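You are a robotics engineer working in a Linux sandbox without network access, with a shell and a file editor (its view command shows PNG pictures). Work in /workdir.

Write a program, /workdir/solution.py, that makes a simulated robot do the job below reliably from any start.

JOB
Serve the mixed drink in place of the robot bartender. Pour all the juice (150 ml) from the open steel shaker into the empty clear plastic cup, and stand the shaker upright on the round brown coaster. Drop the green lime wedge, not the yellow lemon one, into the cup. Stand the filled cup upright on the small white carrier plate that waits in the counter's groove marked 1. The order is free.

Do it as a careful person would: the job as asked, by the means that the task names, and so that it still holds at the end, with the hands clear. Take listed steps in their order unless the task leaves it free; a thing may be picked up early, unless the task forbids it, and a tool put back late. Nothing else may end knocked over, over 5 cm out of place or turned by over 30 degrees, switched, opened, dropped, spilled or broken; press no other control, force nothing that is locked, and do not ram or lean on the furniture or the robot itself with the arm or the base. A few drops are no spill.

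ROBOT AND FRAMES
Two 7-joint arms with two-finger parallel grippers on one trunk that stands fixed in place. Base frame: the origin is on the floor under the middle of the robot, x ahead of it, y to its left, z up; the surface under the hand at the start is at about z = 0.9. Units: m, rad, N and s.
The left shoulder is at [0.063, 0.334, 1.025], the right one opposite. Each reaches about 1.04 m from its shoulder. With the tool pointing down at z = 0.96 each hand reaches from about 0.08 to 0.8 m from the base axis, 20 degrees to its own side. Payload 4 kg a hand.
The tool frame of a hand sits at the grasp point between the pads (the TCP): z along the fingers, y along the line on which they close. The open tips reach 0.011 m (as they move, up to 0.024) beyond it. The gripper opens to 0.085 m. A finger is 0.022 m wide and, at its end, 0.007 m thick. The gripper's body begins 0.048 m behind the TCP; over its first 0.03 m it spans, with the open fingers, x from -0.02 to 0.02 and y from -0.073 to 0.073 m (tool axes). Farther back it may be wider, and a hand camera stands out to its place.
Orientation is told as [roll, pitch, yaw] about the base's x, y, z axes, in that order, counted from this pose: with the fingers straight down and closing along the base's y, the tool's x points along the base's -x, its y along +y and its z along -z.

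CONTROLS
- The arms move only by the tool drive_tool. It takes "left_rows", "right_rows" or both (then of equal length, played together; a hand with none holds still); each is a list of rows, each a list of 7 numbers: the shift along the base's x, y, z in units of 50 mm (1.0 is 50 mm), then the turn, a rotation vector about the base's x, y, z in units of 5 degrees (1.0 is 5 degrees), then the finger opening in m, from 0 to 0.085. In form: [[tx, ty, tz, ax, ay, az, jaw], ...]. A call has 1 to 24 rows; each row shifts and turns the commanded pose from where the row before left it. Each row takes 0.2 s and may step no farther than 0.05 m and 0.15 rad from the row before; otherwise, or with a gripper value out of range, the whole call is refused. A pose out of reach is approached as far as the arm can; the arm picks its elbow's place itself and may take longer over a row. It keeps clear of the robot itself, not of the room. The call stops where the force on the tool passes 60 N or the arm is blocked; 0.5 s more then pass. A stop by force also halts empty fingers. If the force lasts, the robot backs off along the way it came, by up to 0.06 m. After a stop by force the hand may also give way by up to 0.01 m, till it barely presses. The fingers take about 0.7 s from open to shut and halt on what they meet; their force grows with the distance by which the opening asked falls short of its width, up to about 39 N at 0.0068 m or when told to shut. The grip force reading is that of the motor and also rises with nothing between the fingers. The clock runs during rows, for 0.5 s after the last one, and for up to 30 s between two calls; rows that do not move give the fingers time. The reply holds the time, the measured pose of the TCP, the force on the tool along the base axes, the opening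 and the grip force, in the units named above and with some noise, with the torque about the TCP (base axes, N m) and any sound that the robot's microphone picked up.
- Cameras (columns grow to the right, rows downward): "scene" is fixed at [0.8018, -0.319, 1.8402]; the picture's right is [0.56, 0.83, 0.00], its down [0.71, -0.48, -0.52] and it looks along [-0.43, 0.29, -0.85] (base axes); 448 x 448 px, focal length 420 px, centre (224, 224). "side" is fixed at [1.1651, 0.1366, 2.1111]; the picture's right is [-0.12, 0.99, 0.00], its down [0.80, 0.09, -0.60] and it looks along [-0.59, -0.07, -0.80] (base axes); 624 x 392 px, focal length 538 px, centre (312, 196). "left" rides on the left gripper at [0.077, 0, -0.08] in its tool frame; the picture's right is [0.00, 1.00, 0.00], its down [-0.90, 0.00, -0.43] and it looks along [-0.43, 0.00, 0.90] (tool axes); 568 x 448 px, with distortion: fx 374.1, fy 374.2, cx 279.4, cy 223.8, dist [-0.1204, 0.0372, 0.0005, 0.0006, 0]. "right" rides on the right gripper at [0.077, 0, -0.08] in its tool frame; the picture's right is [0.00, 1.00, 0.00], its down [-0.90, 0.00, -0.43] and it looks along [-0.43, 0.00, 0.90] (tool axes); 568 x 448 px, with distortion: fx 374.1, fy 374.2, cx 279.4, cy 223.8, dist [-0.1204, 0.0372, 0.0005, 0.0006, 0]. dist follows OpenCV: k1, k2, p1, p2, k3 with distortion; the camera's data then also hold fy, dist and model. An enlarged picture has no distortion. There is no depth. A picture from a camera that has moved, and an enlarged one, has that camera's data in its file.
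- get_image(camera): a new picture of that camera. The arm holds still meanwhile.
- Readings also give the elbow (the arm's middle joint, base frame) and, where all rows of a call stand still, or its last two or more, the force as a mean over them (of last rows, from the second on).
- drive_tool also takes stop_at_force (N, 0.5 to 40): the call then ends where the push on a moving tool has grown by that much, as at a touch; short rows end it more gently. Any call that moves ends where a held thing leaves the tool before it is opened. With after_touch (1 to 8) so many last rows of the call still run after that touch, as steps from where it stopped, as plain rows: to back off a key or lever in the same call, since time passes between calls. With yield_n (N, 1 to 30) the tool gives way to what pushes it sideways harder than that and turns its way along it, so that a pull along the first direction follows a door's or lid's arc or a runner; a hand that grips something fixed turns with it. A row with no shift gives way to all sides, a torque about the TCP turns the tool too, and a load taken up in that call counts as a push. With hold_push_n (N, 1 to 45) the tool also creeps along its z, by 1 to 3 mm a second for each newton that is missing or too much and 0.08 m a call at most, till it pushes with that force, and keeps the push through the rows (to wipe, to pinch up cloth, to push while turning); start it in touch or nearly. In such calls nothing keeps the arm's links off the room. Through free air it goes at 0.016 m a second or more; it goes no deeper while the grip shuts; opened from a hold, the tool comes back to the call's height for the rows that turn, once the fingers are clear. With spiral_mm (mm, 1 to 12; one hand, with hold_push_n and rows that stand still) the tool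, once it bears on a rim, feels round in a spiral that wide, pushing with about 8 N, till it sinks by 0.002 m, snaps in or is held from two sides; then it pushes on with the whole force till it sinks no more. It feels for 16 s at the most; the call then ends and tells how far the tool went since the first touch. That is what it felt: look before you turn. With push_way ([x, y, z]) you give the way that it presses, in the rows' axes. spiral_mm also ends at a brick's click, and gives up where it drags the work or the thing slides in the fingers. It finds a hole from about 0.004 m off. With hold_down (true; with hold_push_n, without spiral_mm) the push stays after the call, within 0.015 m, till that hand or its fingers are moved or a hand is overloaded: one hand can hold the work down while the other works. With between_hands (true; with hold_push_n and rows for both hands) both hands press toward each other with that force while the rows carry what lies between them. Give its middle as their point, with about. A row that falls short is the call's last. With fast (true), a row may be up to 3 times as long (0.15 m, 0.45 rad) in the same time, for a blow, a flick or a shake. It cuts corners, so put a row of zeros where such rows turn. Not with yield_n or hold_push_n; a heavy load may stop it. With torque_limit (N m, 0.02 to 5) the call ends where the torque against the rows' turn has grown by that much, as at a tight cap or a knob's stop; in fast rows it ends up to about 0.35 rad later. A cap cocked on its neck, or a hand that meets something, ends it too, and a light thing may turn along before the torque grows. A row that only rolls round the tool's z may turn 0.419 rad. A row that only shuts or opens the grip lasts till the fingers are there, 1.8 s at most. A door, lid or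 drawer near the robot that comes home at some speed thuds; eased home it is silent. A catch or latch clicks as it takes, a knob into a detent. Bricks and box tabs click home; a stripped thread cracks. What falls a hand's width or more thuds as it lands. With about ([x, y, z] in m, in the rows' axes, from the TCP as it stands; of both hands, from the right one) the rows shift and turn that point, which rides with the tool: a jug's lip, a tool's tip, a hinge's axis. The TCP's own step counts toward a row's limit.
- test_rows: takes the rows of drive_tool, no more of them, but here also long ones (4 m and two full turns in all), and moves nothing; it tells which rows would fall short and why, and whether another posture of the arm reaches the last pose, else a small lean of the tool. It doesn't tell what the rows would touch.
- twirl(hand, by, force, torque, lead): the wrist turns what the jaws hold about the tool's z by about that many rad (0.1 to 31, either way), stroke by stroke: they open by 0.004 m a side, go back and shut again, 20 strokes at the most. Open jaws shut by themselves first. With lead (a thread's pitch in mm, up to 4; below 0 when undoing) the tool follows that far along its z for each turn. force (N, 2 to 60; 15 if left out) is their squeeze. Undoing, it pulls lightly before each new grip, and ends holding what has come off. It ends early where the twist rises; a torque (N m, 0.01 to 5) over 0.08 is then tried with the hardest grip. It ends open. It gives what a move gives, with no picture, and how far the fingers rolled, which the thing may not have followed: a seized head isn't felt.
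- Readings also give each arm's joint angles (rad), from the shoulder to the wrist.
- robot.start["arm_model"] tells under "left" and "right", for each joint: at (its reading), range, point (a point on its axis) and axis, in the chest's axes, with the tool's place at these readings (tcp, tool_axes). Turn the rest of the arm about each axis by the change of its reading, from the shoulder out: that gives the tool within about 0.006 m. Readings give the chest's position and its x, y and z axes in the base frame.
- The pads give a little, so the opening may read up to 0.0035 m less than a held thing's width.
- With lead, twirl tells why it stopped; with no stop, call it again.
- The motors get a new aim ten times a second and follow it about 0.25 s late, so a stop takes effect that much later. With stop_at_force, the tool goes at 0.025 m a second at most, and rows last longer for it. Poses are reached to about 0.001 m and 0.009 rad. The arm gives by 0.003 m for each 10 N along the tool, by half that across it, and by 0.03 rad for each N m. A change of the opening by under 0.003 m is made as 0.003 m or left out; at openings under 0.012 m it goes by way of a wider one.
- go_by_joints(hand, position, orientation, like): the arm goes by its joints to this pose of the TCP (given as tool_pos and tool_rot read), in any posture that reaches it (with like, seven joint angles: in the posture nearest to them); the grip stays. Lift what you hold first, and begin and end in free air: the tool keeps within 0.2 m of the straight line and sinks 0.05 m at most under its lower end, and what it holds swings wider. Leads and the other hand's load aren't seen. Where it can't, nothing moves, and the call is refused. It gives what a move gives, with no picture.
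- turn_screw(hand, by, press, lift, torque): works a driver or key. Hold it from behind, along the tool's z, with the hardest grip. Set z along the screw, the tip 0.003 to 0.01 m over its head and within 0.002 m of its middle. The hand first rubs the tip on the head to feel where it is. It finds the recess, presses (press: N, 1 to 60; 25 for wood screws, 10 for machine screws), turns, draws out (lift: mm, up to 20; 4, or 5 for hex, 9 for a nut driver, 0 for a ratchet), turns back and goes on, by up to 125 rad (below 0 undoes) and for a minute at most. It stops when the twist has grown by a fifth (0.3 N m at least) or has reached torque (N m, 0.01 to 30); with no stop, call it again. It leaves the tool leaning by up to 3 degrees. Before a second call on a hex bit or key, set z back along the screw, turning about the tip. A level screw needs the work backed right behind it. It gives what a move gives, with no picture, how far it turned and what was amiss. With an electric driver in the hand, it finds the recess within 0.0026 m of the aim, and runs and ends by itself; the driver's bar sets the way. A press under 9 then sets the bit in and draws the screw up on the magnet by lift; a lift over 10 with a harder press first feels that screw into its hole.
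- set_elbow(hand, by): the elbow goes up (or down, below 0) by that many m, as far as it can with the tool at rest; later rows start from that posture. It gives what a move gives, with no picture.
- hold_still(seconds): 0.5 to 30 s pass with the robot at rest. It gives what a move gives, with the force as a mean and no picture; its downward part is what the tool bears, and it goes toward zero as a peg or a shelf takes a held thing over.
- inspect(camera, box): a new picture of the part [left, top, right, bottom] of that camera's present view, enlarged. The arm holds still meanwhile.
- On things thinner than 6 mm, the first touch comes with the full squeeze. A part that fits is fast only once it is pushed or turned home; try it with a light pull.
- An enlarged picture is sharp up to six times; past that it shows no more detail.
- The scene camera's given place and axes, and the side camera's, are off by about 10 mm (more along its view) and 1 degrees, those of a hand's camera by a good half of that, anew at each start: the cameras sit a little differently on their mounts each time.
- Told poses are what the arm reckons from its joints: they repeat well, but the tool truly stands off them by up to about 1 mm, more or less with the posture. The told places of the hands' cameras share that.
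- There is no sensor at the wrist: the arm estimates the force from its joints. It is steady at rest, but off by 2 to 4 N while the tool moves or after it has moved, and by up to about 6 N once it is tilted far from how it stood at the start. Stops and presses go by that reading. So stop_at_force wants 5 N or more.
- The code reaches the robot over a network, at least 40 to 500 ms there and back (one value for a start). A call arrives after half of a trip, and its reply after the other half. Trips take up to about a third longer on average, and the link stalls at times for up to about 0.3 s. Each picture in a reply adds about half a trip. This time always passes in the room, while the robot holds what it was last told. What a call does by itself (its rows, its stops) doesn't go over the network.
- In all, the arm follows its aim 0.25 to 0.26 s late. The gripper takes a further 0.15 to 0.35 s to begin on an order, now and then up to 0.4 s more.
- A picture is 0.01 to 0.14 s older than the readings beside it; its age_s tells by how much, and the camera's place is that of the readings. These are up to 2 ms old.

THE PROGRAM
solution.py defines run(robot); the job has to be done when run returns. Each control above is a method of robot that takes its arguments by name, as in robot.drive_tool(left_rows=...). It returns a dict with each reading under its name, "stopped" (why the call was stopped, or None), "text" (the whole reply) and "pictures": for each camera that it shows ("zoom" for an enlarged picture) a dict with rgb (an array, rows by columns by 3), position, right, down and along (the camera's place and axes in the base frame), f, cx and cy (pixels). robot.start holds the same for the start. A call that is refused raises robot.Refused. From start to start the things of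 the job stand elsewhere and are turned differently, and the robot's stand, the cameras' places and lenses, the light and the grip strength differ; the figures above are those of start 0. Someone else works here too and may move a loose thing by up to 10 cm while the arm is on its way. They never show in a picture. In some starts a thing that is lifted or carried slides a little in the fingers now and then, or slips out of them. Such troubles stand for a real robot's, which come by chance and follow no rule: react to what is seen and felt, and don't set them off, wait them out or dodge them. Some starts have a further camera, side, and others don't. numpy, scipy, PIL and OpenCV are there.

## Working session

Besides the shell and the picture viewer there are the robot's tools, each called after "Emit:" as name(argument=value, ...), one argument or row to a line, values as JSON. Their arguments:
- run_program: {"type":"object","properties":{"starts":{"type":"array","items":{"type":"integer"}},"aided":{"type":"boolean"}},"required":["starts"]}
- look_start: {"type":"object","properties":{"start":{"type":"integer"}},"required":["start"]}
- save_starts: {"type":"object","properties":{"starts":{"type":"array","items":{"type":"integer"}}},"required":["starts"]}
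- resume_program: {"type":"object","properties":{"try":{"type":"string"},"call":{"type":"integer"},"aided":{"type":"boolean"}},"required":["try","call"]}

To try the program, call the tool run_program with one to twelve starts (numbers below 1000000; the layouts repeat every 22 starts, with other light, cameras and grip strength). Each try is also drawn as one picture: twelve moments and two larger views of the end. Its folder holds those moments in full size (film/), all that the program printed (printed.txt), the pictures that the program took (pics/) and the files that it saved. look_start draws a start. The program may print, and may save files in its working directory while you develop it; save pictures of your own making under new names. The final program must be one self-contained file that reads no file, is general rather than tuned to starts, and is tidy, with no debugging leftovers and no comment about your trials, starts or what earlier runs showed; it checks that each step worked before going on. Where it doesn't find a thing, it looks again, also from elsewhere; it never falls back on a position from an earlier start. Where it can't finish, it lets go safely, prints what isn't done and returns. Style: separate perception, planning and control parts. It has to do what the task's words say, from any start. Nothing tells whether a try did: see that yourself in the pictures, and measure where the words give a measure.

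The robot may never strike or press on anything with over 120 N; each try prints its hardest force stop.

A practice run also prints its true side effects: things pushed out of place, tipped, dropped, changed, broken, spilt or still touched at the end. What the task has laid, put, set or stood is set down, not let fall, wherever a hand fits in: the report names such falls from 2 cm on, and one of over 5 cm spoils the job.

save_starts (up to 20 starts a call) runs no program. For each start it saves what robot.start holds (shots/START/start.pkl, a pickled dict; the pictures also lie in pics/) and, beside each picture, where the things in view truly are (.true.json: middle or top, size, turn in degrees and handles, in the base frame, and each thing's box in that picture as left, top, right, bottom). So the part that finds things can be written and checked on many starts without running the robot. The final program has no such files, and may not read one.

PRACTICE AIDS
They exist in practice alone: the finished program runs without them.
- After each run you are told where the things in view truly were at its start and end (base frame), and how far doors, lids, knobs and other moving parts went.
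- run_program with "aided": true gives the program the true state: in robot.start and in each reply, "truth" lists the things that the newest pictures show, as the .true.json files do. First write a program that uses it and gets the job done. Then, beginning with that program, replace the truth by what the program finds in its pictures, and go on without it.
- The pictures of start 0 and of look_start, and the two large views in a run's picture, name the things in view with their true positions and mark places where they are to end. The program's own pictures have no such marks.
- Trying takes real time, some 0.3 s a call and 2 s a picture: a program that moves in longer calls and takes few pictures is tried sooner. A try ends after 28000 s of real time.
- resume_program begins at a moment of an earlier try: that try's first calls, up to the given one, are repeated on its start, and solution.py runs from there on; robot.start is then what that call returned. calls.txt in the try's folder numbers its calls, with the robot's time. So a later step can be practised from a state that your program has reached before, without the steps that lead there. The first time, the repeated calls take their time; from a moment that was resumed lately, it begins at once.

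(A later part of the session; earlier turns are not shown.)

Emit:
run_program(
  starts=[101,102,103,104,105,106,107,108,109,110,111,112],
  aided=true,
)

```text
start 101: the program ran to its end; ended at 279 s after 142 calls; force stops 0; side effects: none; picture: runs/021_start101/film.png
truly, at the start (base frame, m): left steel shaker middle [0.303, 0.093, 0.982], turned 9.0 degrees; clear plastic cup middle [0.32, -0.052, 0.947], turned 103.0 degrees; coaster middle [0.513, 0.442, 0.903], turned -3.0 degrees; lime wedge middle [0.467, -0.083, 0.91], turned 90.0 degrees; first lane plate top [0.461, -0.32, 0.886], turned -90.0 degrees; left steel shaker lid middle [0.295, 0.149, 1.115], turned to 95.0 degrees (shut 0.0, open 105.0); left steel shaker clip middle [0.359, 0.036, 1.039], turned to 50.0 degrees (shut 0.0, open 50.0); lemon wedge middle [0.46, 0.1, 0.912], turned -90.0 degrees; first lane carrier middle [0.479, -0.322, 0.885], slid to 0.9 (shut 0.0, open 0.9)
truly, at the end (base frame, m): left steel shaker middle [0.508, 0.44, 0.988], turned 110.0 degrees; clear plastic cup middle [0.463, -0.319, 0.933], turned 84.0 degrees; coaster middle [0.513, 0.441, 0.903], turned -3.0 degrees; lime wedge middle [0.458, -0.309, 0.907], turned 32.0 degrees; first lane plate top [0.461, -0.32, 0.886], turned -90.0 degrees; left steel shaker lid middle [0.455, 0.421, 1.121], turned to 94.9 degrees (shut 0.0, open 105.0); left steel shaker clip middle [0.553, 0.506, 1.045], turned to 50.0 degrees (shut 0.0, open 50.0)
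truly, parts that move: left steel shaker lid turns from 0 (shut) to 105 (open) degrees: 95 at the start, 94.8 to 95 on the way, 94.9 at the end; left steel shaker clip turns from 0 (shut) to 50 (open) degrees: 50 at the start, 50 to 50 on the way, 50 at the end; first lane carrier slides from 0 (shut) to 900 (open) mm: 900 at the start, 899.7 to 900 on the way, 899.7 at the end

start 102: the program ran to its end; ended at 282 s after 152 calls; force stops 0; side effects: none; picture: runs/021_start102/film.png
truly, at the start (base frame, m): left steel shaker middle [0.469, 0.09, 0.982], turned -124.0 degrees; clear plastic cup middle [0.381, -0.102, 0.947], turned 171.0 degrees; coaster middle [0.684, 0.421, 0.903], turned 24.0 degrees; lime wedge middle [0.525, -0.044, 0.91], turned 143.0 degrees; first lane plate top [0.511, -0.32, 0.886], turned -90.0 degrees; left steel shaker clip middle [0.389, 0.087, 1.039], turned to 50.0 degrees (shut 0.0, open 50.0); left steel shaker lid middle [0.516, 0.059, 1.115], turned to 95.0 degrees (shut 0.0, open 105.0); first lane carrier middle [0.529, -0.322, 0.885], slid to 0.9 (shut 0.0, open 0.9); lemon wedge middle [0.692, 0.1, 0.912], turned -90.0 degrees
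truly, at the end (base frame, m): left steel shaker middle [0.688, 0.419, 0.988], turned -89.0 degrees; clear plastic cup middle [0.512, -0.32, 0.933], turned 166.0 degrees; coaster middle [0.684, 0.421, 0.903], turned 24.0 degrees; lime wedge middle [0.503, -0.323, 0.899], turned 103.0 degrees; first lane plate top [0.512, -0.32, 0.886], turned -90.0 degrees
truly, parts that move: left steel shaker clip turns from 0 (shut) to 50 (open) degrees: 50 at the start, 50 to 50 on the way, 50 at the end; left steel shaker lid turns from 0 (shut) to 105 (open) degrees: 95 at the start, 94.8 to 95 on the way, 94.9 at the end; first lane carrier slides from 0 (shut) to 900 (open) mm: 900 at the start, 899.4 to 900 on the way, 899.4 at the end

start 103: the program ran to its end; ended at 268 s after 142 calls; force stops 0; side effects: none; picture: runs/021_start103/film.png
truly, at the start (base frame, m): left steel shaker middle [0.317, 0.07, 0.982], turned -101.0 degrees; clear plastic cup middle [0.619, 0.089, 0.947], turned -109.0 degrees; coaster middle [0.635, 0.282, 0.903], turned -138.0 degrees; lime wedge middle [0.593, -0.095, 0.91], turned 90.0 degrees; first lane plate top [0.511, -0.32, 0.886], turned -90.0 degrees; left steel shaker lid middle [0.372, 0.059, 1.115], turned to 95.0 degrees (shut 0.0, open 105.0); left steel shaker clip middle [0.244, 0.037, 1.039], turned to 50.0 degrees (shut 0.0, open 50.0); first lane carrier middle [0.529, -0.322, 0.885], slid to 0.9 (shut 0.0, open 0.9)
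truly, at the end (base frame, m): left steel shaker middle [0.636, 0.284, 0.988], turned -30.0 degrees; clear plastic cup middle [0.509, -0.32, 0.933], turned -126.0 degrees; coaster middle [0.635, 0.282, 0.903], turned -138.0 degrees; lime wedge middle [0.522, -0.316, 0.902], turned 105.0 degrees; first lane plate top [0.513, -0.32, 0.886], turned -90.0 degrees
truly, parts that move: left steel shaker lid turns from 0 (shut) to 105 (open) degrees: 95 at the start, 94.7 to 95 on the way, 94.8 at the end; left steel shaker clip turns from 0 (shut) to 50 (open) degrees: 50 at the start, 50 to 50 on the way, 50 at the end; first lane carrier slides from 0 (shut) to 900 (open) mm: 900 at the start, 898 to 900 on the way, 898 at the end

start 104: the program ran to its end; ended at 254 s after 138 calls; force stops 0; side effects: none; picture: runs/021_start104/film.png
truly, at the start (base frame, m): left steel shaker middle [0.322, 0.162, 0.982], turned 45.0 degrees; clear plastic cup middle [0.354, -0.101, 0.947], turned -13.0 degrees; coaster middle [0.524, 0.267, 0.903], turned -117.0 degrees; lime wedge middle [0.6, 0.137, 0.91], turned 129.0 degrees; first lane plate top [0.411, -0.319, 0.886], turned -90.0 degrees; left steel shaker lid middle [0.282, 0.202, 1.115], turned to 95.0 degrees (shut 0.0, open 105.0); left steel shaker clip middle [0.401, 0.149, 1.039], turned to 50.0 degrees (shut 0.0, open 50.0); first lane carrier middle [0.429, -0.322, 0.885], slid to 0.9 (shut 0.0, open 0.9); lemon wedge middle [0.681, 0.1, 0.912], turned -90.0 degrees
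truly, at the end (base frame, m): left steel shaker middle [0.523, 0.269, 0.988], turned 53.0 degrees; clear plastic cup middle [0.413, -0.319, 0.933], turned 9.0 degrees; coaster middle [0.524, 0.267, 0.903], turned -117.0 degrees; lime wedge middle [0.41, -0.325, 0.897], turned 152.0 degrees; first lane plate top [0.411, -0.319, 0.886], turned -90.0 degrees; left steel shaker lid middle [0.478, 0.303, 1.121], turned to 95.0 degrees (shut 0.0, open 105.0)
truly, parts that move: left steel shaker lid turns from 0 (shut) to 105 (open) degrees: 95 at the start, 94.9 to 95 on the way, 95 at the end; left steel shaker clip turns from 0 (shut) to 50 (open) degrees: 50 at the start, 50 to 50 on the way, 50 at the end; first lane carrier slides from 0 (shut) to 900 (open) mm: 900 at the start, 900 to 900 on the way, 900 at the end

start 105: the program ran to its end; ended at 315 s after 149 calls; force stops 0; side effects: none; picture: runs/021_start105/film.png
truly, at the start (base frame, m): left steel shaker middle [0.247, 0.158, 0.982], turned 12.0 degrees; clear plastic cup middle [0.251, -0.081, 0.947], turned 10.0 degrees; coaster middle [0.603, 0.308, 0.903], turned 79.0 degrees; lime wedge middle [0.621, 0.006, 0.91], turned -154.0 degrees; first lane plate top [0.411, -0.319, 0.886], turned -90.0 degrees; left steel shaker lid middle [0.235, 0.214, 1.115], turned to 95.0 degrees (shut 0.0, open 105.0); left steel shaker clip middle [0.306, 0.105, 1.039], turned to 50.0 degrees (shut 0.0, open 50.0); lemon wedge middle [0.497, 0.1, 0.912], turned -90.0 degrees; first lane carrier middle [0.429, -0.322, 0.885], slid to 0.9 (shut 0.0, open 0.9)
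truly, at the end (base frame, m): left steel shaker middle [0.599, 0.311, 0.988], turned 71.0 degrees; clear plastic cup middle [0.411, -0.32, 0.933], turned -52.0 degrees; coaster middle [0.604, 0.308, 0.903], turned 79.0 degrees; lime wedge middle [0.406, -0.313, 0.897], turned 41.0 degrees; first lane plate top [0.412, -0.32, 0.886], turned -90.0 degrees; left steel shaker lid middle [0.546, 0.329, 1.121], turned to 94.9 degrees (shut 0.0, open 105.0)
truly, parts that move: left steel shaker lid turns from 0 (shut) to 105 (open) degrees: 95 at the start, 94.7 to 95 on the way, 94.9 at the end; left steel shaker clip turns from 0 (shut) to 50 (open) degrees: 50 at the start, 50 to 50 on the way, 50 at the end; first lane carrier slides from 0 (shut) to 900 (open) mm: 900 at the start, 899.1 to 900 on the way, 899.4 at the end

start 106: the program ran to its end; ended at 261 s after 143 calls; force stops 0; side effects: none; picture: runs/021_start106/film.png
truly, at the start (base frame, m): left steel shaker middle [0.48, 0.234, 0.982], turned -71.0 degrees; clear plastic cup middle [0.577, -0.094, 0.947], turned -105.0 degrees; coaster middle [0.283, 0.445, 0.903], turned 142.0 degrees; lime wedge middle [0.498, 0.062, 0.91], turned 122.0 degrees; first lane plate top [0.461, -0.32, 0.886], turned -90.0 degrees; left steel shaker clip middle [0.434, 0.169, 1.039], turned to 50.0 degrees (shut 0.0, open 50.0); left steel shaker lid middle [0.534, 0.252, 1.115], turned to 95.0 degrees (shut 0.0, open 105.0); first lane carrier middle [0.479, -0.322, 0.885], slid to 0.9 (shut 0.0, open 0.9); lemon wedge middle [0.6, 0.22, 0.912], turned -90.0 degrees
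truly, at the end (base frame, m): left steel shaker middle [0.283, 0.448, 0.988], turned -29.0 degrees; clear plastic cup middle [0.461, -0.321, 0.933], turned -85.0 degrees; coaster middle [0.286, 0.446, 0.903], turned 143.0 degrees; lime wedge middle [0.462, -0.328, 0.897], turned -167.0 degrees; first lane plate top [0.461, -0.32, 0.886], turned -90.0 degrees; left steel shaker lid middle [0.311, 0.497, 1.121], turned to 95.0 degrees (shut 0.0, open 105.0); left steel shaker clip middle [0.292, 0.369, 1.045], turned to 50.0 degrees (shut 0.0, open 50.0)
truly, parts that move: left steel shaker clip turns from 0 (shut) to 50 (open) degrees: 50 at the start, 50 to 50 on the way, 50 at the end; left steel shaker lid turns from 0 (shut) to 105 (open) degrees: 95 at the start, 94.9 to 95.1 on the way, 95 at the end; first lane carrier slides from 0 (shut) to 900 (open) mm: 900 at the start, 900 to 900 on the way, 900 at the end
24 JUMP lemon [0.6   0.218 0.9  ] -90 8.3 2 err [-0.2 -1.6] 0

start 107: the program ran to its end; ended at 532 s after 300 calls; force stops 0; side effects: none; picture: runs/021_start107/film.png
truly, at the start (base frame, m): left steel shaker middle [0.427, 0.018, 0.982], turned 163.0 degrees; clear plastic cup middle [0.476, 0.173, 0.947], turned -120.0 degrees; coaster middle [0.701, 0.319, 0.903], turned -74.0 degrees; lime wedge middle [0.644, 0.015, 0.91], turned -59.0 degrees; first lane plate top [0.511, -0.27, 0.886], turned -90.0 degrees; left steel shaker lid middle [0.411, -0.036, 1.115], turned to 95.0 degrees (shut 0.0, open 105.0); left steel shaker clip middle [0.402, 0.093, 1.039], turned to 50.0 degrees (shut 0.0, open 50.0); first lane carrier middle [0.529, -0.272, 0.885], slid to 0.9 (shut 0.0, open 0.9)
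truly, at the end (base frame, m): left steel shaker middle [0.703, 0.314, 0.988], turned -171.0 degrees; clear plastic cup middle [0.512, -0.269, 0.933], turned -100.0 degrees; coaster middle [0.706, 0.313, 0.903], turned -75.0 degrees; first lane plate top [0.512, -0.27, 0.886], turned -90.0 degrees
truly, parts that move: left steel shaker lid turns from 0 (shut) to 105 (open) degrees: 95 at the start, 94.1 to 95.2 on the way, 94.1 at the end; left steel shaker clip turns from 0 (shut) to 50 (open) degrees: 50 at the start, 50 to 50 on the way, 50 at the end; first lane carrier slides from 0 (shut) to 900 (open) mm: 900 at the start, 899.1 to 900 on the way, 899.1 at the end
98 NOWAY left find_way/close_in/bring/stand
100 NOWAY left find_way/close_in/bring/stand
100 TROUBLE the left arm has no clear way to the coaster
156 TROUBLE the shaker does not come to stand
243 TROUBLE the shaker does not come to stand

start 108: the program ran to its end; ended at 253 s after 147 calls; force stops 0; side effects: none; picture: runs/021_start108/film.png
truly, at the start (base frame, m): left steel shaker middle [0.451, 0.236, 0.982], turned 99.0 degrees; clear plastic cup middle [0.513, 0.072, 0.947], turned 105.0 degrees; coaster middle [0.35, 0.434, 0.903], turned -94.0 degrees; lime wedge middle [0.617, 0.12, 0.91], turned -158.0 degrees; first lane plate top [0.461, -0.32, 0.886], turned -90.0 degrees; left steel shaker lid middle [0.395, 0.227, 1.115], turned to 95.0 degrees (shut 0.0, open 105.0); left steel shaker clip middle [0.507, 0.292, 1.039], turned to 50.0 degrees (shut 0.0, open 50.0); lemon wedge middle [0.6, 0.256, 0.912], turned -90.0 degrees; first lane carrier middle [0.479, -0.322, 0.885], slid to 0.9 (shut 0.0, open 0.9)
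truly, at the end (base frame, m): left steel shaker middle [0.342, 0.43, 0.988], turned 110.0 degrees; clear plastic cup middle [0.463, -0.319, 0.933], turned 84.0 degrees; coaster middle [0.35, 0.434, 0.903], turned -94.0 degrees; lime wedge middle [0.464, -0.329, 0.901], turned 121.0 degrees; first lane plate top [0.461, -0.32, 0.886], turned -90.0 degrees; left steel shaker lid middle [0.289, 0.411, 1.121], turned to 95.0 degrees (shut 0.0, open 105.0); left steel shaker clip middle [0.387, 0.495, 1.045], turned to 50.0 degrees (shut 0.0, open 50.0)
truly, parts that move: left steel shaker lid turns from 0 (shut) to 105 (open) degrees: 95 at the start, 94.9 to 95 on the way, 95 at the end; left steel shaker clip turns from 0 (shut) to 50 (open) degrees: 50 at the start, 50 to 50 on the way, 50 at the end; first lane carrier slides from 0 (shut) to 900 (open) mm: 900 at the start, 899.9 to 900 on the way, 900 at the end

start 109: the program ran to its end; ended at 290 s after 148 calls; force stops 0; side effects: none; picture: runs/021_start109/film.png
truly, at the start (base frame, m): left steel shaker middle [0.242, 0.017, 0.982], turned -2.0 degrees; clear plastic cup middle [0.238, -0.144, 0.947], turned -102.0 degrees; coaster middle [0.596, 0.315, 0.903], turned -164.0 degrees; lime wedge middle [0.389, 0.03, 0.91], turned -112.0 degrees; first lane plate top [0.411, -0.369, 0.886], turned -90.0 degrees; left steel shaker clip middle [0.286, -0.05, 1.039], turned to 50.0 degrees (shut 0.0, open 50.0); left steel shaker lid middle [0.244, 0.073, 1.115], turned to 95.0 degrees (shut 0.0, open 105.0); lemon wedge middle [0.497, 0.05, 0.912], turned -90.0 degrees; first lane carrier middle [0.429, -0.372, 0.885], slid to 0.9 (shut 0.0, open 0.9)
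truly, at the end (base frame, m): left steel shaker middle [0.598, 0.31, 0.988], turned -171.0 degrees; clear plastic cup middle [0.411, -0.369, 0.933], turned -162.0 degrees; coaster middle [0.596, 0.315, 0.903], turned -164.0 degrees; lime wedge middle [0.415, -0.382, 0.907], turned -163.0 degrees; first lane plate top [0.412, -0.37, 0.886], turned -90.0 degrees; left steel shaker clip middle [0.542, 0.367, 1.045], turned to 50.0 degrees (shut 0.0, open 50.0)
truly, parts that move: left steel shaker clip turns from 0 (shut) to 50 (open) degrees: 50 at the start, 50 to 50 on the way, 50 at the end; left steel shaker lid turns from 0 (shut) to 105 (open) degrees: 95 at the start, 94.9 to 95 on the way, 95 at the end; first lane carrier slides from 0 (shut) to 900 (open) mm: 900 at the start, 898.6 to 900 on the way, 898.7 at the end

start 110: the program ran to its end; ended at 274 s after 139 calls; force stops 0; side effects: none; picture: runs/021_start110/film.png
truly, at the start (base frame, m): left steel shaker middle [0.256, 0.112, 0.982], turned 107.0 degrees; clear plastic cup middle [0.567, 0.005, 0.947], turned -84.0 degrees; coaster middle [0.319, 0.436, 0.903], turned 161.0 degrees; lime wedge middle [0.667, 0.157, 0.91], turned -105.0 degrees; first lane plate top [0.461, -0.319, 0.886], turned -90.0 degrees; left steel shaker clip middle [0.304, 0.176, 1.039], turned to 50.0 degrees (shut 0.0, open 50.0); left steel shaker lid middle [0.202, 0.096, 1.115], turned to 95.0 degrees (shut 0.0, open 105.0); lemon wedge middle [0.6, 0.272, 0.912], turned -90.0 degrees; first lane carrier middle [0.479, -0.322, 0.885], slid to 0.9 (shut 0.0, open 0.9)
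truly, at the end (base frame, m): left steel shaker middle [0.319, 0.441, 0.988], turned 8.0 degrees; clear plastic cup middle [0.46, -0.32, 0.933], turned -109.0 degrees; coaster middle [0.319, 0.436, 0.903], turned 161.0 degrees; lime wedge middle [0.47, -0.311, 0.909], turned -38.0 degrees; first lane plate top [0.462, -0.32, 0.886], turned -90.0 degrees; left steel shaker lid middle [0.311, 0.497, 1.121], turned to 94.8 degrees (shut 0.0, open 105.0); left steel shaker clip middle [0.374, 0.384, 1.045], turned to 50.0 degrees (shut 0.0, open 50.0)
truly, parts that move: left steel shaker clip turns from 0 (shut) to 50 (open) degrees: 50 at the start, 50 to 50 on the way, 50 at the end; left steel shaker lid turns from 0 (shut) to 105 (open) degrees: 95 at the start, 94.7 to 95.1 on the way, 94.8 at the end; first lane carrier slides from 0 (shut) to 900 (open) mm: 900 at the start, 898.8 to 900 on the way, 898.9 at the end

start 111: the program ran to its end; ended at 345 s after 147 calls; force stops 0; side effects: none; picture: runs/021_start111/film.png
truly, at the start (base frame, m): left steel shaker middle [0.483, 0.134, 0.982], turned -142.0 degrees; clear plastic cup middle [0.383, -0.033, 0.947], turned 101.0 degrees; coaster middle [0.406, 0.376, 0.903], turned 174.0 degrees; lime wedge middle [0.609, -0.047, 0.91], turned 176.0 degrees; first lane plate top [0.461, -0.27, 0.886], turned -90.0 degrees; left steel shaker clip middle [0.407, 0.158, 1.039], turned to 50.0 degrees (shut 0.0, open 50.0); left steel shaker lid middle [0.518, 0.09, 1.115], turned to 95.0 degrees (shut 0.0, open 105.0); first lane carrier middle [0.479, -0.272, 0.885], slid to 0.9 (shut 0.0, open 0.9)
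truly, at the end (base frame, m): left steel shaker middle [0.404, 0.374, 0.988], turned 109.0 degrees; clear plastic cup middle [0.461, -0.27, 0.933], turned 104.0 degrees; coaster middle [0.405, 0.376, 0.903], turned 174.0 degrees; lime wedge middle [0.455, -0.273, 0.897], turned 127.0 degrees; first lane plate top [0.461, -0.27, 0.886], turned -90.0 degrees; left steel shaker lid middle [0.35, 0.355, 1.121], turned to 95.1 degrees (shut 0.0, open 105.0); left steel shaker clip middle [0.449, 0.439, 1.045], turned to 50.0 degrees (shut 0.0, open 50.0)
truly, parts that move: left steel shaker clip turns from 0 (shut) to 50 (open) degrees: 50 at the start, 50 to 50 on the way, 50 at the end; left steel shaker lid turns from 0 (shut) to 105 (open) degrees: 95 at the start, 95 to 95.1 on the way, 95.1 at the end; first lane carrier slides from 0 (shut) to 900 (open) mm: 900 at the start, 900 to 900 on the way, 900 at the end

start 112: the program ran to its end; ended at 302 s after 150 calls; force stops 0; side effects: none; picture: runs/021_start112/film.png
truly, at the start (base frame, m): left steel shaker middle [0.373, 0.29, 0.982], turned -154.0 degrees; clear plastic cup middle [0.45, -0.125, 0.947], turned -90.0 degrees; coaster middle [0.603, 0.388, 0.903], turned -10.0 degrees; lime wedge middle [0.405, -0.029, 0.91], turned -78.0 degrees; first lane plate top [0.511, -0.27, 0.886], turned -90.0 degrees; left steel shaker lid middle [0.397, 0.239, 1.115], turned to 95.0 degrees (shut 0.0, open 105.0); left steel shaker clip middle [0.303, 0.328, 1.039], turned to 50.0 degrees (shut 0.0, open 50.0); first lane carrier middle [0.529, -0.272, 0.885], slid to 0.9 (shut 0.0, open 0.9); lemon wedge middle [0.65, 0.075, 0.912], turned -90.0 degrees
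truly, at the end (base frame, m): left steel shaker middle [0.604, 0.384, 0.988], turned -155.0 degrees; clear plastic cup middle [0.512, -0.269, 0.933], turned -108.0 degrees; coaster middle [0.603, 0.387, 0.903], turned -10.0 degrees; lime wedge middle [0.527, -0.266, 0.903], turned -75.0 degrees; first lane plate top [0.512, -0.27, 0.886], turned -90.0 degrees
truly, parts that move: left steel shaker lid turns from 0 (shut) to 105 (open) degrees: 95 at the start, 95 to 95.2 on the way, 95.2 at the end; left steel shaker clip turns from 0 (shut) to 50 (open) degrees: 50 at the start, 50 to 50 on the way, 50 at the end; first lane carrier slides from 0 (shut) to 900 (open) mm: 900 at the start, 899.2 to 900 on the way, 899.4 at the end
```

```bash
cd /workdir; ls; ls runs | tail -30; grep "shaker'" /tmp/mock1.txt | sed "s/'u': [0-9]*,* *//; s/'//g" | cut -c1-300 | tail -20; grep -c "shaker'" /tmp/mock1.txt; grep -E "FAIL|Traceback" /tmp/mock1.txt | cut -c1-400 | head -20; ps aux | grep mock | head
```

```text
dev
pics
runs
shots
solution.py
src
start0
016_start5
016_start6
016_start7
016_start8
016_start9
017_start7
017_start9
018_start7
018_start9
019_start9
020_start10
020_start11
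020_start12
020_start3
020_start4
020_start5
020_start8
020_start9
021_start101
021_start102
021_start103
021_start104
021_start105
021_start106
021_start107
021_start108
021_start109
021_start110
021_start111
021_start112
168 ok 237 cpu36 {TROUBLE neither hand can take the lime from where it is: 2} {shaker: (0.37, 0.08, 81), cup: (0.41, -0.09, 0), coaster: (0.65, 0.42, 0), lime: (0.49, -0.07, 41), lemon: (0.66, 0.06, 73)}
173 ok 257 cpu27 {TROUBLE the lime lies beside the cup: 1, } {shaker: (0.39, 0.02, 174), cup: (0.48, 0.16, 0), coaster: (0.71, 0.33, 0), lime: (0.58, -0.0, -108)}
175 ok 304 cpu62 {noway left close_in/bring/add_lime: 2, TROUBLE the left arm has no clear way to the cup: 1, noway left rest/examine/take/add_lime: 1, noway left rest/close_in/pick/take/add_lime: 1, noway left rest/close_in/bring/add_lime: 1, cost11 right close_in/bring/add_lime: 1, } {shaker: (0.2
184 ok 268 cpu44 {cost6 right close_in/pick/take/add_lime: 1} {shaker: (0.24, 0.08, -77), cup: (0.23, -0.12, 0), coaster: (0.47, 0.23, 0), lime: (0.35, 0.01, 132), lemon: (0.41, 0.12, -83)}
183 ok 328 cpu71 {TROUBLE the lime lies beside the cup: 1, cost7 left close_in/pick/take/pour: 1, noway left close_in/pour: 2, TROUBLE the left arm has no clear way to the cup: 1, } {shaker: (0.39, 0.26, 95), cup: (0.26, -0.04, 0), coaster: (0.49, 0.43, 0), lime: (0.54, 0.13, -29), lemon: (0.62, 0.1
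190 ok 263 cpu30 {cost7 left close_in/pick/take/pour: 1, } {shaker: (0.57, 0.08, 143), cup: (0.39, -0.09, 0), coaster: (0.69, 0.39, 0), lime: (0.56, -0.07, -70), lemon: (0.7, 0.14, -36)}
191 ok 238 cpu26 {cost5 left close_in/pick/take/pour: 1, } {shaker: (0.35, 0.09, -155), cup: (0.58, 0.02, 0), coaster: (0.62, 0.3, 0), lime: (0.6, -0.09, -168)}
192 ok 281 cpu27 {TROUBLE the lime lies beside the cup: 1} {shaker: (0.33, 0.17, -42), cup: (0.32, -0.06, 0), coaster: (0.51, 0.28, 0), lime: (0.52, 0.14, 31)}
195 ok 253 cpu24 {TROUBLE the lime lies beside the cup: 1} {shaker: (0.39, -0.02, -5), cup: (0.46, 0.18, 0), coaster: (0.67, 0.33, 0), lime: (0.63, 0.09, 122)}
198 ok 266 cpu25 {TROUBLE the lime lies beside the cup: 1, } {shaker: (0.28, 0.14, 49), cup: (0.57, 0.03, 0), coaster: (0.32, 0.41, 0), lime: (0.64, 0.15, -175), lemon: (0.61, 0.29, -77)}
206 ok 275 cpu57 {TROUBLE the lime lies beside the cup: 1, TROUBLE neither hand can take the lime from where it is: 1} {shaker: (0.25, 0.05, -163), cup: (0.23, -0.08, 0), coaster: (0.48, 0.24, 0), lime: (0.39, -0.08, 10), lemon: (0.44, 0.07, 28)}
211 ok 259 cpu37 {cost8 left close_in/pick/take/pour: 1} {shaker: (0.3, 0.08, -5), cup: (0.33, -0.07, 0), coaster: (0.63, 0.42, 0), lime: (0.48, -0.07, -33), lemon: (0.46, 0.11, -113)}
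212 ok 247 cpu35 {TROUBLE neither hand can take the lime from where it is: 2} {shaker: (0.56, 0.07, -39), cup: (0.4, -0.13, 0), coaster: (0.7, 0.45, 0), lime: (0.53, -0.04, 27), lemon: (0.72, 0.1, 15)}
213 ok 250 cpu26 {cost7 left close_in/pick/take/pour: 1, } {shaker: (0.33, 0.09, -45), cup: (0.56, 0.1, 0), coaster: (0.66, 0.25, 0), lime: (0.56, -0.06, -161)}
215 ok 251 cpu23 {cost5 left close_in/pick/take/pour: 1} {shaker: (0.28, 0.12, -80), cup: (0.28, -0.08, 0), coaster: (0.53, 0.27, 0), lime: (0.61, -0.01, 109), lemon: (0.47, 0.11, 73)}
217 ok 279 cpu35 {TROUBLE the lime lies beside the cup: 1, TROUBLE neither hand can take the lime from where it is: 1, cost5 left close_in/pick/take/pour: 1} {shaker: (0.46, 0.04, -24), cup: (0.49, 0.16, 0), coaster: (0.71, 0.34, 0), lime: (0.61, -0.03, 18)}
219 ok 290 cpu31 {cost6 right close_in/pick/take/add_lime: 1, TROUBLE the lime lies beside the cup: 1, } {shaker: (0.26, 0.0, -160), cup: (0.28, -0.17, 0), coaster: (0.56, 0.29, 0), lime: (0.41, -0.06, 77), lemon: (0.49, 0.08, 112)}
222 ok 267 cpu23 {TROUBLE the lime lies beside the cup: 1, } {shaker: (0.36, 0.31, 16), cup: (0.48, -0.09, 0), coaster: (0.61, 0.39, 0), lime: (0.35, 0.04, 133), lemon: (0.64, 0.04, -99)}
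227 ok 268 cpu24 {TROUBLE the lime lies beside the cup: 1} {shaker: (0.35, 0.23, -91), cup: (0.28, -0.04, 0), coaster: (0.42, 0.48, 0), lime: (0.53, -0.04, 89), lemon: (0.6, 0.12, -138)}
228 ok 274 cpu38 {noway left close_in/pick/take/pour: 1} {shaker: (0.23, 0.05, 18), cup: (0.22, -0.09, 0), coaster: (0.5, 0.31, 0), lime: (0.39, -0.02, 170), lemon: (0.41, 0.06, 117)}
31
agent     4833  0.0  0.0   4320  2696 ?        S    07:19   0:00 grep mock
```

```bash
cd /workdir; wc -l src/*; cat src/p4_job.py
```

```text
  150 src/p0_shapes.py
  337 src/p1_perception.py
  355 src/p2_planning.py
  120 src/p3_control.py
  368 src/p4_job.py
 1330 total


# ======================================================================================================
# The job
# ======================================================================================================

Load = namedtuple("Load", "name grasp hold origin")
SURVEYS = [{"left": [(0.45, 0.12), (0.48, 0.42)], "right": [(0.45, -0.06), (0.42, -0.28)]},
           {"left": [(0.66, 0.42), (0.64, 0.16), (0.3, 0.2), (0.3, 0.48)],
            "right": [(0.64, -0.1), (0.3, -0.04), (0.34, -0.3)]}]
# The height on each thing that a near look aims at, and from how far.
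VIEWING = {"shaker": (0.15, 0.32), "cup": (0.05, 0.28), "coaster": (0.01, 0.27), "plate": (0.02, 0.27),
           "lime": (0.02, 0.27)}
STANDS = {"shaker": ("coaster", COASTER_HEIGHT), "cup": ("plate", 0.0)}
SAFE_SLIDE = {"shaker": 0.02, "cup": 0.01}
POURING_PACES = [Pace(0.01, rate) for rate in (0.02, 0.008, 0.006, 0.007, 0.016)]
UNMOVED, CENTRED = 0.016, 0.009


class Bartender:
    """Does the steps of the job, each with its checks."""

    def __init__(self, robot):
        self.body, self.planner, self.scene = Body(robot), Planner(robot.start), Scene()
        self.places = self.scene.places
        self.fixed_cameras = [camera for camera in ("scene", "side") if camera in robot.start["pictures"]]
        self.mountings = dict.fromkeys(HANDS, (np.eye(4), 0.7))
        self.loads = {}
        self.resting = set()
        self.poured = False

    # ---- Moving about

    def stance(self, hand):
        body, load = self.body, self.loads.get(hand)
        return Stance(hand, body.aim[hand], body.joints(hand), body.width(hand), load and load.name, load and load.hold)

    def things(self, *but):
        return [solid for name, pose in self.places.items() if name not in but for solid in solids(name, pose)]

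    def obstacles(self, hand, *but):
        return self.things(*but) + self.planner.solids_of(self.stance(OTHER[hand]))

    def travel(self, hand, plans):
        """Go along the first leg of the best plan that the arm manages, and tell which it was, if any."""
        for plan in plans[:10]:
            if self.body.manages(hand, np.concatenate(plan.legs)):
                self.resting.discard(hand)
                self.body.follow(hand, plan.legs[0], STEADY if hand in self.loads else BRISK)
                return plan
        return None

    def rest(self, hand):
        """Bring an arm to rest at its own side. Tells whether it has moved for that."""
        if hand in self.resting or not self.travel(hand, self.planner.rest(self.stance(hand), self.obstacles(hand))):
            return False
        self.resting.add(hand)
        posture = self.planner.untwist(self.stance(hand))
        if posture and hand not in self.loads:
            attempt(self.body.assume, hand, *posture)
        return True

    def find_way(self, hand, planning):
        """With the other arm at rest, travel as planned from where this arm is, or else from its own rest."""
        self.rest(OTHER[hand])
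        return self.travel(hand, planning()) or self.rest(hand) and self.travel(hand, planning())

    # ---- Looking

    def view(self, camera):
        """A new view, less what the robot and its loads cover. It also tells how that hand's load sits."""
        body, picture = self.body, self.body.picture(camera)
        screens = [solid for hand in HANDS if hand != camera for solid in self.planner.solids_of(self.stance(hand))]
        if camera not in HANDS:
            return View(picture).past(screens)
        tool, load = body.pose(camera), self.loads.get(camera)
        if self.mountings[camera][1] < 1.1 and body.width(camera) > JAW_OPEN - 0.001:
            self.mountings[camera] = highest([self.mountings[camera], mounting_of(View(picture), tool)])
        view = View(picture, self.mountings[camera][0])
        if load and load.name == "lime" and not shows_held_lime(view, tool):
            raise Trouble("the lime is not between the fingers")
        view = view.past(finger_solids(tool, body.width(camera)))
        if load and load.name in VESSELS:
            hold, quality = hold_of(view, load.name, tool, load.grasp.grip, load.hold)
            if quality > 0.28:
                load = self.loads[camera] = load._replace(hold=hold)
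        return view.past(screens + (solids(load.name, tool @ load.hold) if load else []))

    def look(self, hand):
        """Bring the scene up to date from where the hand is. Tells which things were seen."""
        return self.scene.track(self.view(hand))

    def survey(self, *wanted):
        """Look over the counter from more and more places, until the wanted things are found."""
        for spots in SURVEYS:
            if all(map(self.scene.knows, wanted)):
                return
            views = []
            for hand in HANDS:
                for spot in spots[hand] * (hand not in self.loads):
                    self.body.jaw[hand] = JAW_OPEN
                    if self.find_way(hand, lambda: self.planner.look(self.stance(hand), np.array([(*spot, COUNTER_Z)]),
                                                                     [0.46], [90, 78, 66], self.obstacles(hand))):
                        views.append(self.view(hand))
            self.rest("right")
            for group in filter(None, (views, [self.view(camera) for camera in self.fixed_cameras])):
                self.scene.search(group)
            for view in views:
                self.scene.track(view)
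        if not all(map(self.scene.knows, wanted)):
            raise Trouble("not found: " + ", ".join(name for name in wanted if not self.scene.knows(name)))

    def examine(self, hand, name, looks=1):
        """Look at a thing from near, until so many views from different sides agree. Gives the last of them."""
        shunned, agreeing = [], 0
        for _ in range(looks + 4):
            self.survey(name)
            (height, distance), before = VIEWING[name], self.places[name]
            if not self.find_way(hand, lambda: self.planner.look(
                    self.stance(hand), carried(before, ring(0.04, height, 6)[:, 0]), [distance], [58, 72],
                    self.obstacles(hand), self.obstacles(hand, name, *WEDGES), shunned)):
                break
            shunned.append(self.body.aim[hand])
            view = self.view(hand)
            if name in self.scene.track(view):
                agreeing = agreeing + 1 if change(before, self.places[name]) < UNMOVED else 0
            elif len(shunned) > 1:
                self.scene.doubt(name)
            if agreeing == looks:
                return view
        raise Trouble(f"the {hand} hand gets no good look at the {name}")

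    def watch(self, hand, name, plan):
        """Look at a thing with the free hand, from clear of the other arm's plan. Tells whether it was seen."""
        planner, busy, shunned = self.planner, self.stance(OTHER[hand]), []
        swept = [solid for leg in range(1, len(plan.legs)) for solid in planner.solids_of(after(busy, plan, leg))]
        for _ in range(2):
            plans = planner.look(self.stance(hand), carried(self.places[name], CORES[name][::5, 0]), [0.3, 0.42],
                                 [32, 44], self.obstacles(hand) + swept, self.obstacles(hand, name), shunned)
            if self.travel(hand, plans) and name in self.look(hand):
                return True
            shunned.append(self.body.aim[hand])
        return False

    def close_in(self, hand, name, planning):
        """Go to where a plan closes in on a thing and look again; start over if something has moved meanwhile.

        Gives the plan, and the small shift by which the last look corrects it.
        """
        confirmed = False
        for _ in range(6):
            before, load = dict(self.places), self.loads.get(hand)
            plan = self.find_way(hand, planning)
            if not plan:
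                raise Trouble(f"the {hand} arm has no clear way to the {name}")
            seen = name in self.look(hand) or load and self.watch(OTHER[hand], name, plan)
            if not seen and not confirmed:
                self.scene.doubt(name)
                self.survey(name)
                confirmed = change(before[name], self.places[name]) < UNMOVED
            elif all(change(pose, self.places[thing]) < UNMOVED for thing, pose in before.items()):
                if not load or change(load.hold, self.loads[hand].hold) < UNMOVED:
                    return plan, shift(self.places[name][:3, 3] - before[name][:3, 3])
            if name == "shaker":
                self.examine(hand, name)
        raise Trouble(f"the {name} does not stay in its place")

    # ---- Taking and putting

    def check_hold(self, hand):
        """Make sure that the load is still in the fingers, and deep enough."""
        self.view(hand)
        load = self.loads[hand]
        if not self.body.holds(hand):
            raise Trouble(f"the {load.name} has left the fingers")
        if load.name in VESSELS and (load.hold @ load.grasp.grip)[2, 3] > SAFE_SLIDE[load.name]:
            raise Trouble(f"the {load.name} has slid too far in the fingers")

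    def pick(self, hand, name):
        body = self.body
        body.jaw[hand] = OPENING[name]
        grasp = self.close_in(hand, name, lambda: self.plan_taking(hand, name))[0].note
        origin = self.places[name]
        grip = origin @ grasp.grip
        body.move(hand, grip @ shift(-DRAW * Z))
        if body.feel(hand, grip, 12, step=0.004) and change(body.pose(hand), grip) > 0.006:
            self.back_off(hand)
            raise Trouble(f"the fingers met something on their way to the {name}")
        body.grip(hand, 0.0)
        if not body.holds(hand) or body.width(hand) > (0.034 if name == "lime" else 0.012):
            self.back_off(hand)
            raise Trouble(f"the fingers did not close on the {name}")
        self.loads[hand] = Load(name, grasp, inverse(grasp.grip), origin)
        self.scene.remove(name)
        body.move(hand, raised(grip, LIFT))
        self.check_hold(hand)

    def set_down(self, hand, spot, yaw):
        """From above a spot, lower the load upright until it stands, correct it if it stands amiss, and let go."""
        body, goal = self.body, shift(spot) @ turn(Z, yaw)
        body.move(hand, raised(goal, 0.035) @ inverse(self.loads[hand].hold), STEADY)
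        for _ in range(4):
            self.view(hand)
            down = goal @ inverse(self.loads[hand].hold)
            body.move(hand, raised(down, 0.02))
            touched = body.feel(hand, raised(down, -0.01), 6)
            self.view(hand)
            stands = body.pose(hand) @ self.loads[hand].hold
            landed = touched and stands[2, 3] < goal[2, 3] + 0.006
            if landed and apart(stands, goal) < 0.005 and tilt_of(stands) < 4 * DEG:
                break
        if not landed:
            body.move(hand, raised(body.aim[hand], LIFT))
            raise Trouble(f"the {self.loads[hand].name} does not come to stand")
        self.scene.expect(self.loads.pop(hand).name, goal)
        self.back_off(hand)

    def back_off(self, hand):
        """Open the fingers and draw them off what is between them."""
        body = self.body
        body.grip(hand, max(body.jaw[hand], body.width(hand) + 0.012, 0.028))
        body.move(hand, body.aim[hand] @ shift(-DRAW * Z))
        self.travel(hand, self.planner.withdraw(self.stance(hand), self.obstacles(hand)))

    def spot_for(self, name):
        base, height = STANDS[name]
        return self.places[base][:3, 3] + height * Z

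    def plan_delivery(self, stance, arm=()):
        """Plans to bring a load to where it is to end, past the other arm. The lime never passes over the shaker."""
        if stance.load in VESSELS:
            return self.planner.put(stance, [self.spot_for(stance.load)], [*self.things(stance.load), *arm])
        over_shaker = rod(self.places["shaker"], 0, 0.3, 0.02)
        return self.planner.drop(stance, self.places["cup"], [*self.things("lime", "cup"), *arm, over_shaker])

    def plan_taking(self, hand, name):
        """Plans to take a thing, ranked by how well the grasp also serves for what follows."""
        stance, plans = self.stance(hand), []
        for take in self.planner.take(stance, name, self.places[name], self.things(name)):
            if len(plans) > 2 and ranked(plans)[0].cost < take.cost + 1.5 or len(plans) > 5:
                break
            loaded = after(stance, take, jaw=0.02 if name == "lime" else 0.006, load=name, hold=inverse(take.note.grip))
            if name == "shaker" and not self.poured:
                for pour in self.planner.pour(loaded, self.places["cup"], take.note.spout, self.things(name, "cup"))[:1]:
                    onward = min((plan.cost for plan in self.plan_delivery(after(loaded, pour, 0))), default=8)
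                    plans.append(take._replace(cost=take.cost + pour.cost + onward))
            else:
                plans += [take._replace(cost=take.cost + plan.cost) for plan in self.plan_delivery(loaded)[:1]]
        return ranked(plans)

    def best_hand(self, name):
        for _ in range(2):
            offers = [(plan.cost, hand) for hand in HANDS for plan in self.plan_taking(hand, name)]
            if offers:
                return min(offers)[1]
            for hand in HANDS:
                self.rest(hand)
        raise Trouble(f"neither hand can take the {name} from where it is")

    def take(self, name, *others):
        """Examine a thing and those that it is meant for, and take it. Tells with which hand."""
        self.survey(name, *others)
        hand = self.best_hand(name)
        for thing in others if name == "lime" else (*others, name):
            self.examine(hand, thing, 2 if thing in MARKS else 1)
        self.pick(hand, name)
        return hand

    def bring(self, hand, target):
        """Close in on a target with the load that is meant for it."""
        return self.close_in(hand, target, lambda: self.plan_delivery(
            self.stance(hand), self.planner.solids_of(self.stance(OTHER[hand]))))

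    def let_go(self):
        """After trouble: set down what is still held, where it came from or on another free spot."""
        for hand, load in list(self.loads.items()):
            if not self.body.holds(hand):
                self.scene.expect(self.loads.pop(hand).name, load.origin)
                self.scene.doubt(load.name)
                self.back_off(hand)
                continue
            free = [spot for spot in grid((0.4, 0.5, 0.6), (-0.1, 0.05, 0.2, 0.35), [COUNTER_Z])
                    if all(length(spot - pose[:3, 3]) > 0.12 for pose in self.places.values())]
            for spots in ([load.origin[:3, 3]], free):
                plan = self.find_way(hand, lambda: self.planner.put(self.stance(hand), spots, self.obstacles(hand)))
                if plan:
                    self.set_down(hand, *plan.note)
                    break
            else:
                raise Trouble(f"there is no place to set the {load.name} down")

    # ---- The steps

    def lime_is_in(self):
        return apart(self.places["lime"], self.places["cup"]) < 0.03

    def add_lime(self):
        body = self.body
        self.survey("lime", "cup", "shaker")
        if not self.lime_is_in():
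            hand = self.take("lime", "cup")
            plan, correction = self.bring(hand, "cup")
            way_in = correction @ np.concatenate(plan.legs[1:])
            body.follow(hand, way_in, GENTLE)
            body.grip(hand, body.width(hand) + 0.014)
            self.scene.expect(self.loads.pop(hand).name, raised(self.places["cup"], 0.008))
            body.follow(hand, way_in[::-1], GENTLE)
            if "lime" not in self.look(hand) and not self.poured:  # Under juice it cannot be seen.
                self.examine(hand, "lime")
            if not self.lime_is_in():
                raise Trouble("the lime lies beside the cup")
        self.scene.remove("lime")

    def pour(self):
        body, hand = self.body, self.take("shaker", "cup", "coaster")
        plan, _ = self.close_in(hand, "cup", lambda: self.planner.pour(
            self.stance(hand), self.places["cup"], self.loads[hand].grasp.spout, self.obstacles(hand, "cup")))
        self.check_hold(hand)
        way = [body.aim[hand]]
        try:
            for stage, pace in zip([plan.legs[1][-2:], *plan.legs[2:]], [GENTLE, *POURING_PACES]):
                poses = [over_cup(pose, self.loads[hand].hold, self.places["cup"]) for pose in stage[1:]]
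                body.follow(hand, np.array([way[-1], *poses]), pace)
                way += poses
                self.view(hand)
            body.wait(3)
            drained = tilt_of(body.pose(hand) @ self.loads[hand].hold) > 97 * DEG
        finally:
            body.follow(hand, np.array([body.aim[hand], *way[::-1]]), Pace(0.02, 0.07))
        if not drained:
            raise Trouble("the shaker was not tilted far enough to drain")
        cameras = (OTHER[hand], *self.fixed_cameras)
        self.poured = (any(shows_juice(self.view(camera), self.places["cup"]) for camera in cameras)
                       or shows_juice(self.examine(OTHER[hand], "cup"), self.places["cup"]))
        if not self.poured:
            raise Trouble("no juice shows in the cup")

    def stand(self, name):
        """Stand a vessel on what is meant for it, and see that it stands upright in the middle."""
        base = STANDS[name][0]
        if not self.poured:
            raise Trouble("the juice is not poured yet")
        hand = next(iter(self.loads), None) or self.take(name, base)
        plan, _ = self.bring(hand, base)
        self.set_down(hand, self.spot_for(name), plan.note[1])
        self.examine(hand, name)
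        if apart(self.places[name], self.places[base]) > CENTRED:
            raise Trouble(f"the {name} stands off the middle of the {base}")


def run(robot):
    bartender = Bartender(robot)
    steps = {"drop the lime into the cup": bartender.add_lime,
             "pour the juice": bartender.pour,
             "stand the shaker on the coaster": lambda: bartender.stand("shaker"),
             "stand the cup on the carrier plate": lambda: bartender.stand("cup")}
    troubles = dict.fromkeys(steps, "not begun")
    # A step that fails twice waits for the next round, by when the other steps may have made room for it.
    for _, step, _ in product(range(3), steps, range(2)):
        if troubles[step]:
            troubles[step] = attempt(steps[step])
            if troubles[step] and all(attempt(bartender.let_go) for _ in range(3)):
                break
    for hand in HANDS:
        attempt(bartender.rest, hand)
    for step, trouble in troubles.items():
        if trouble:
            print(f"Not done: {step} ({trouble}).")
```

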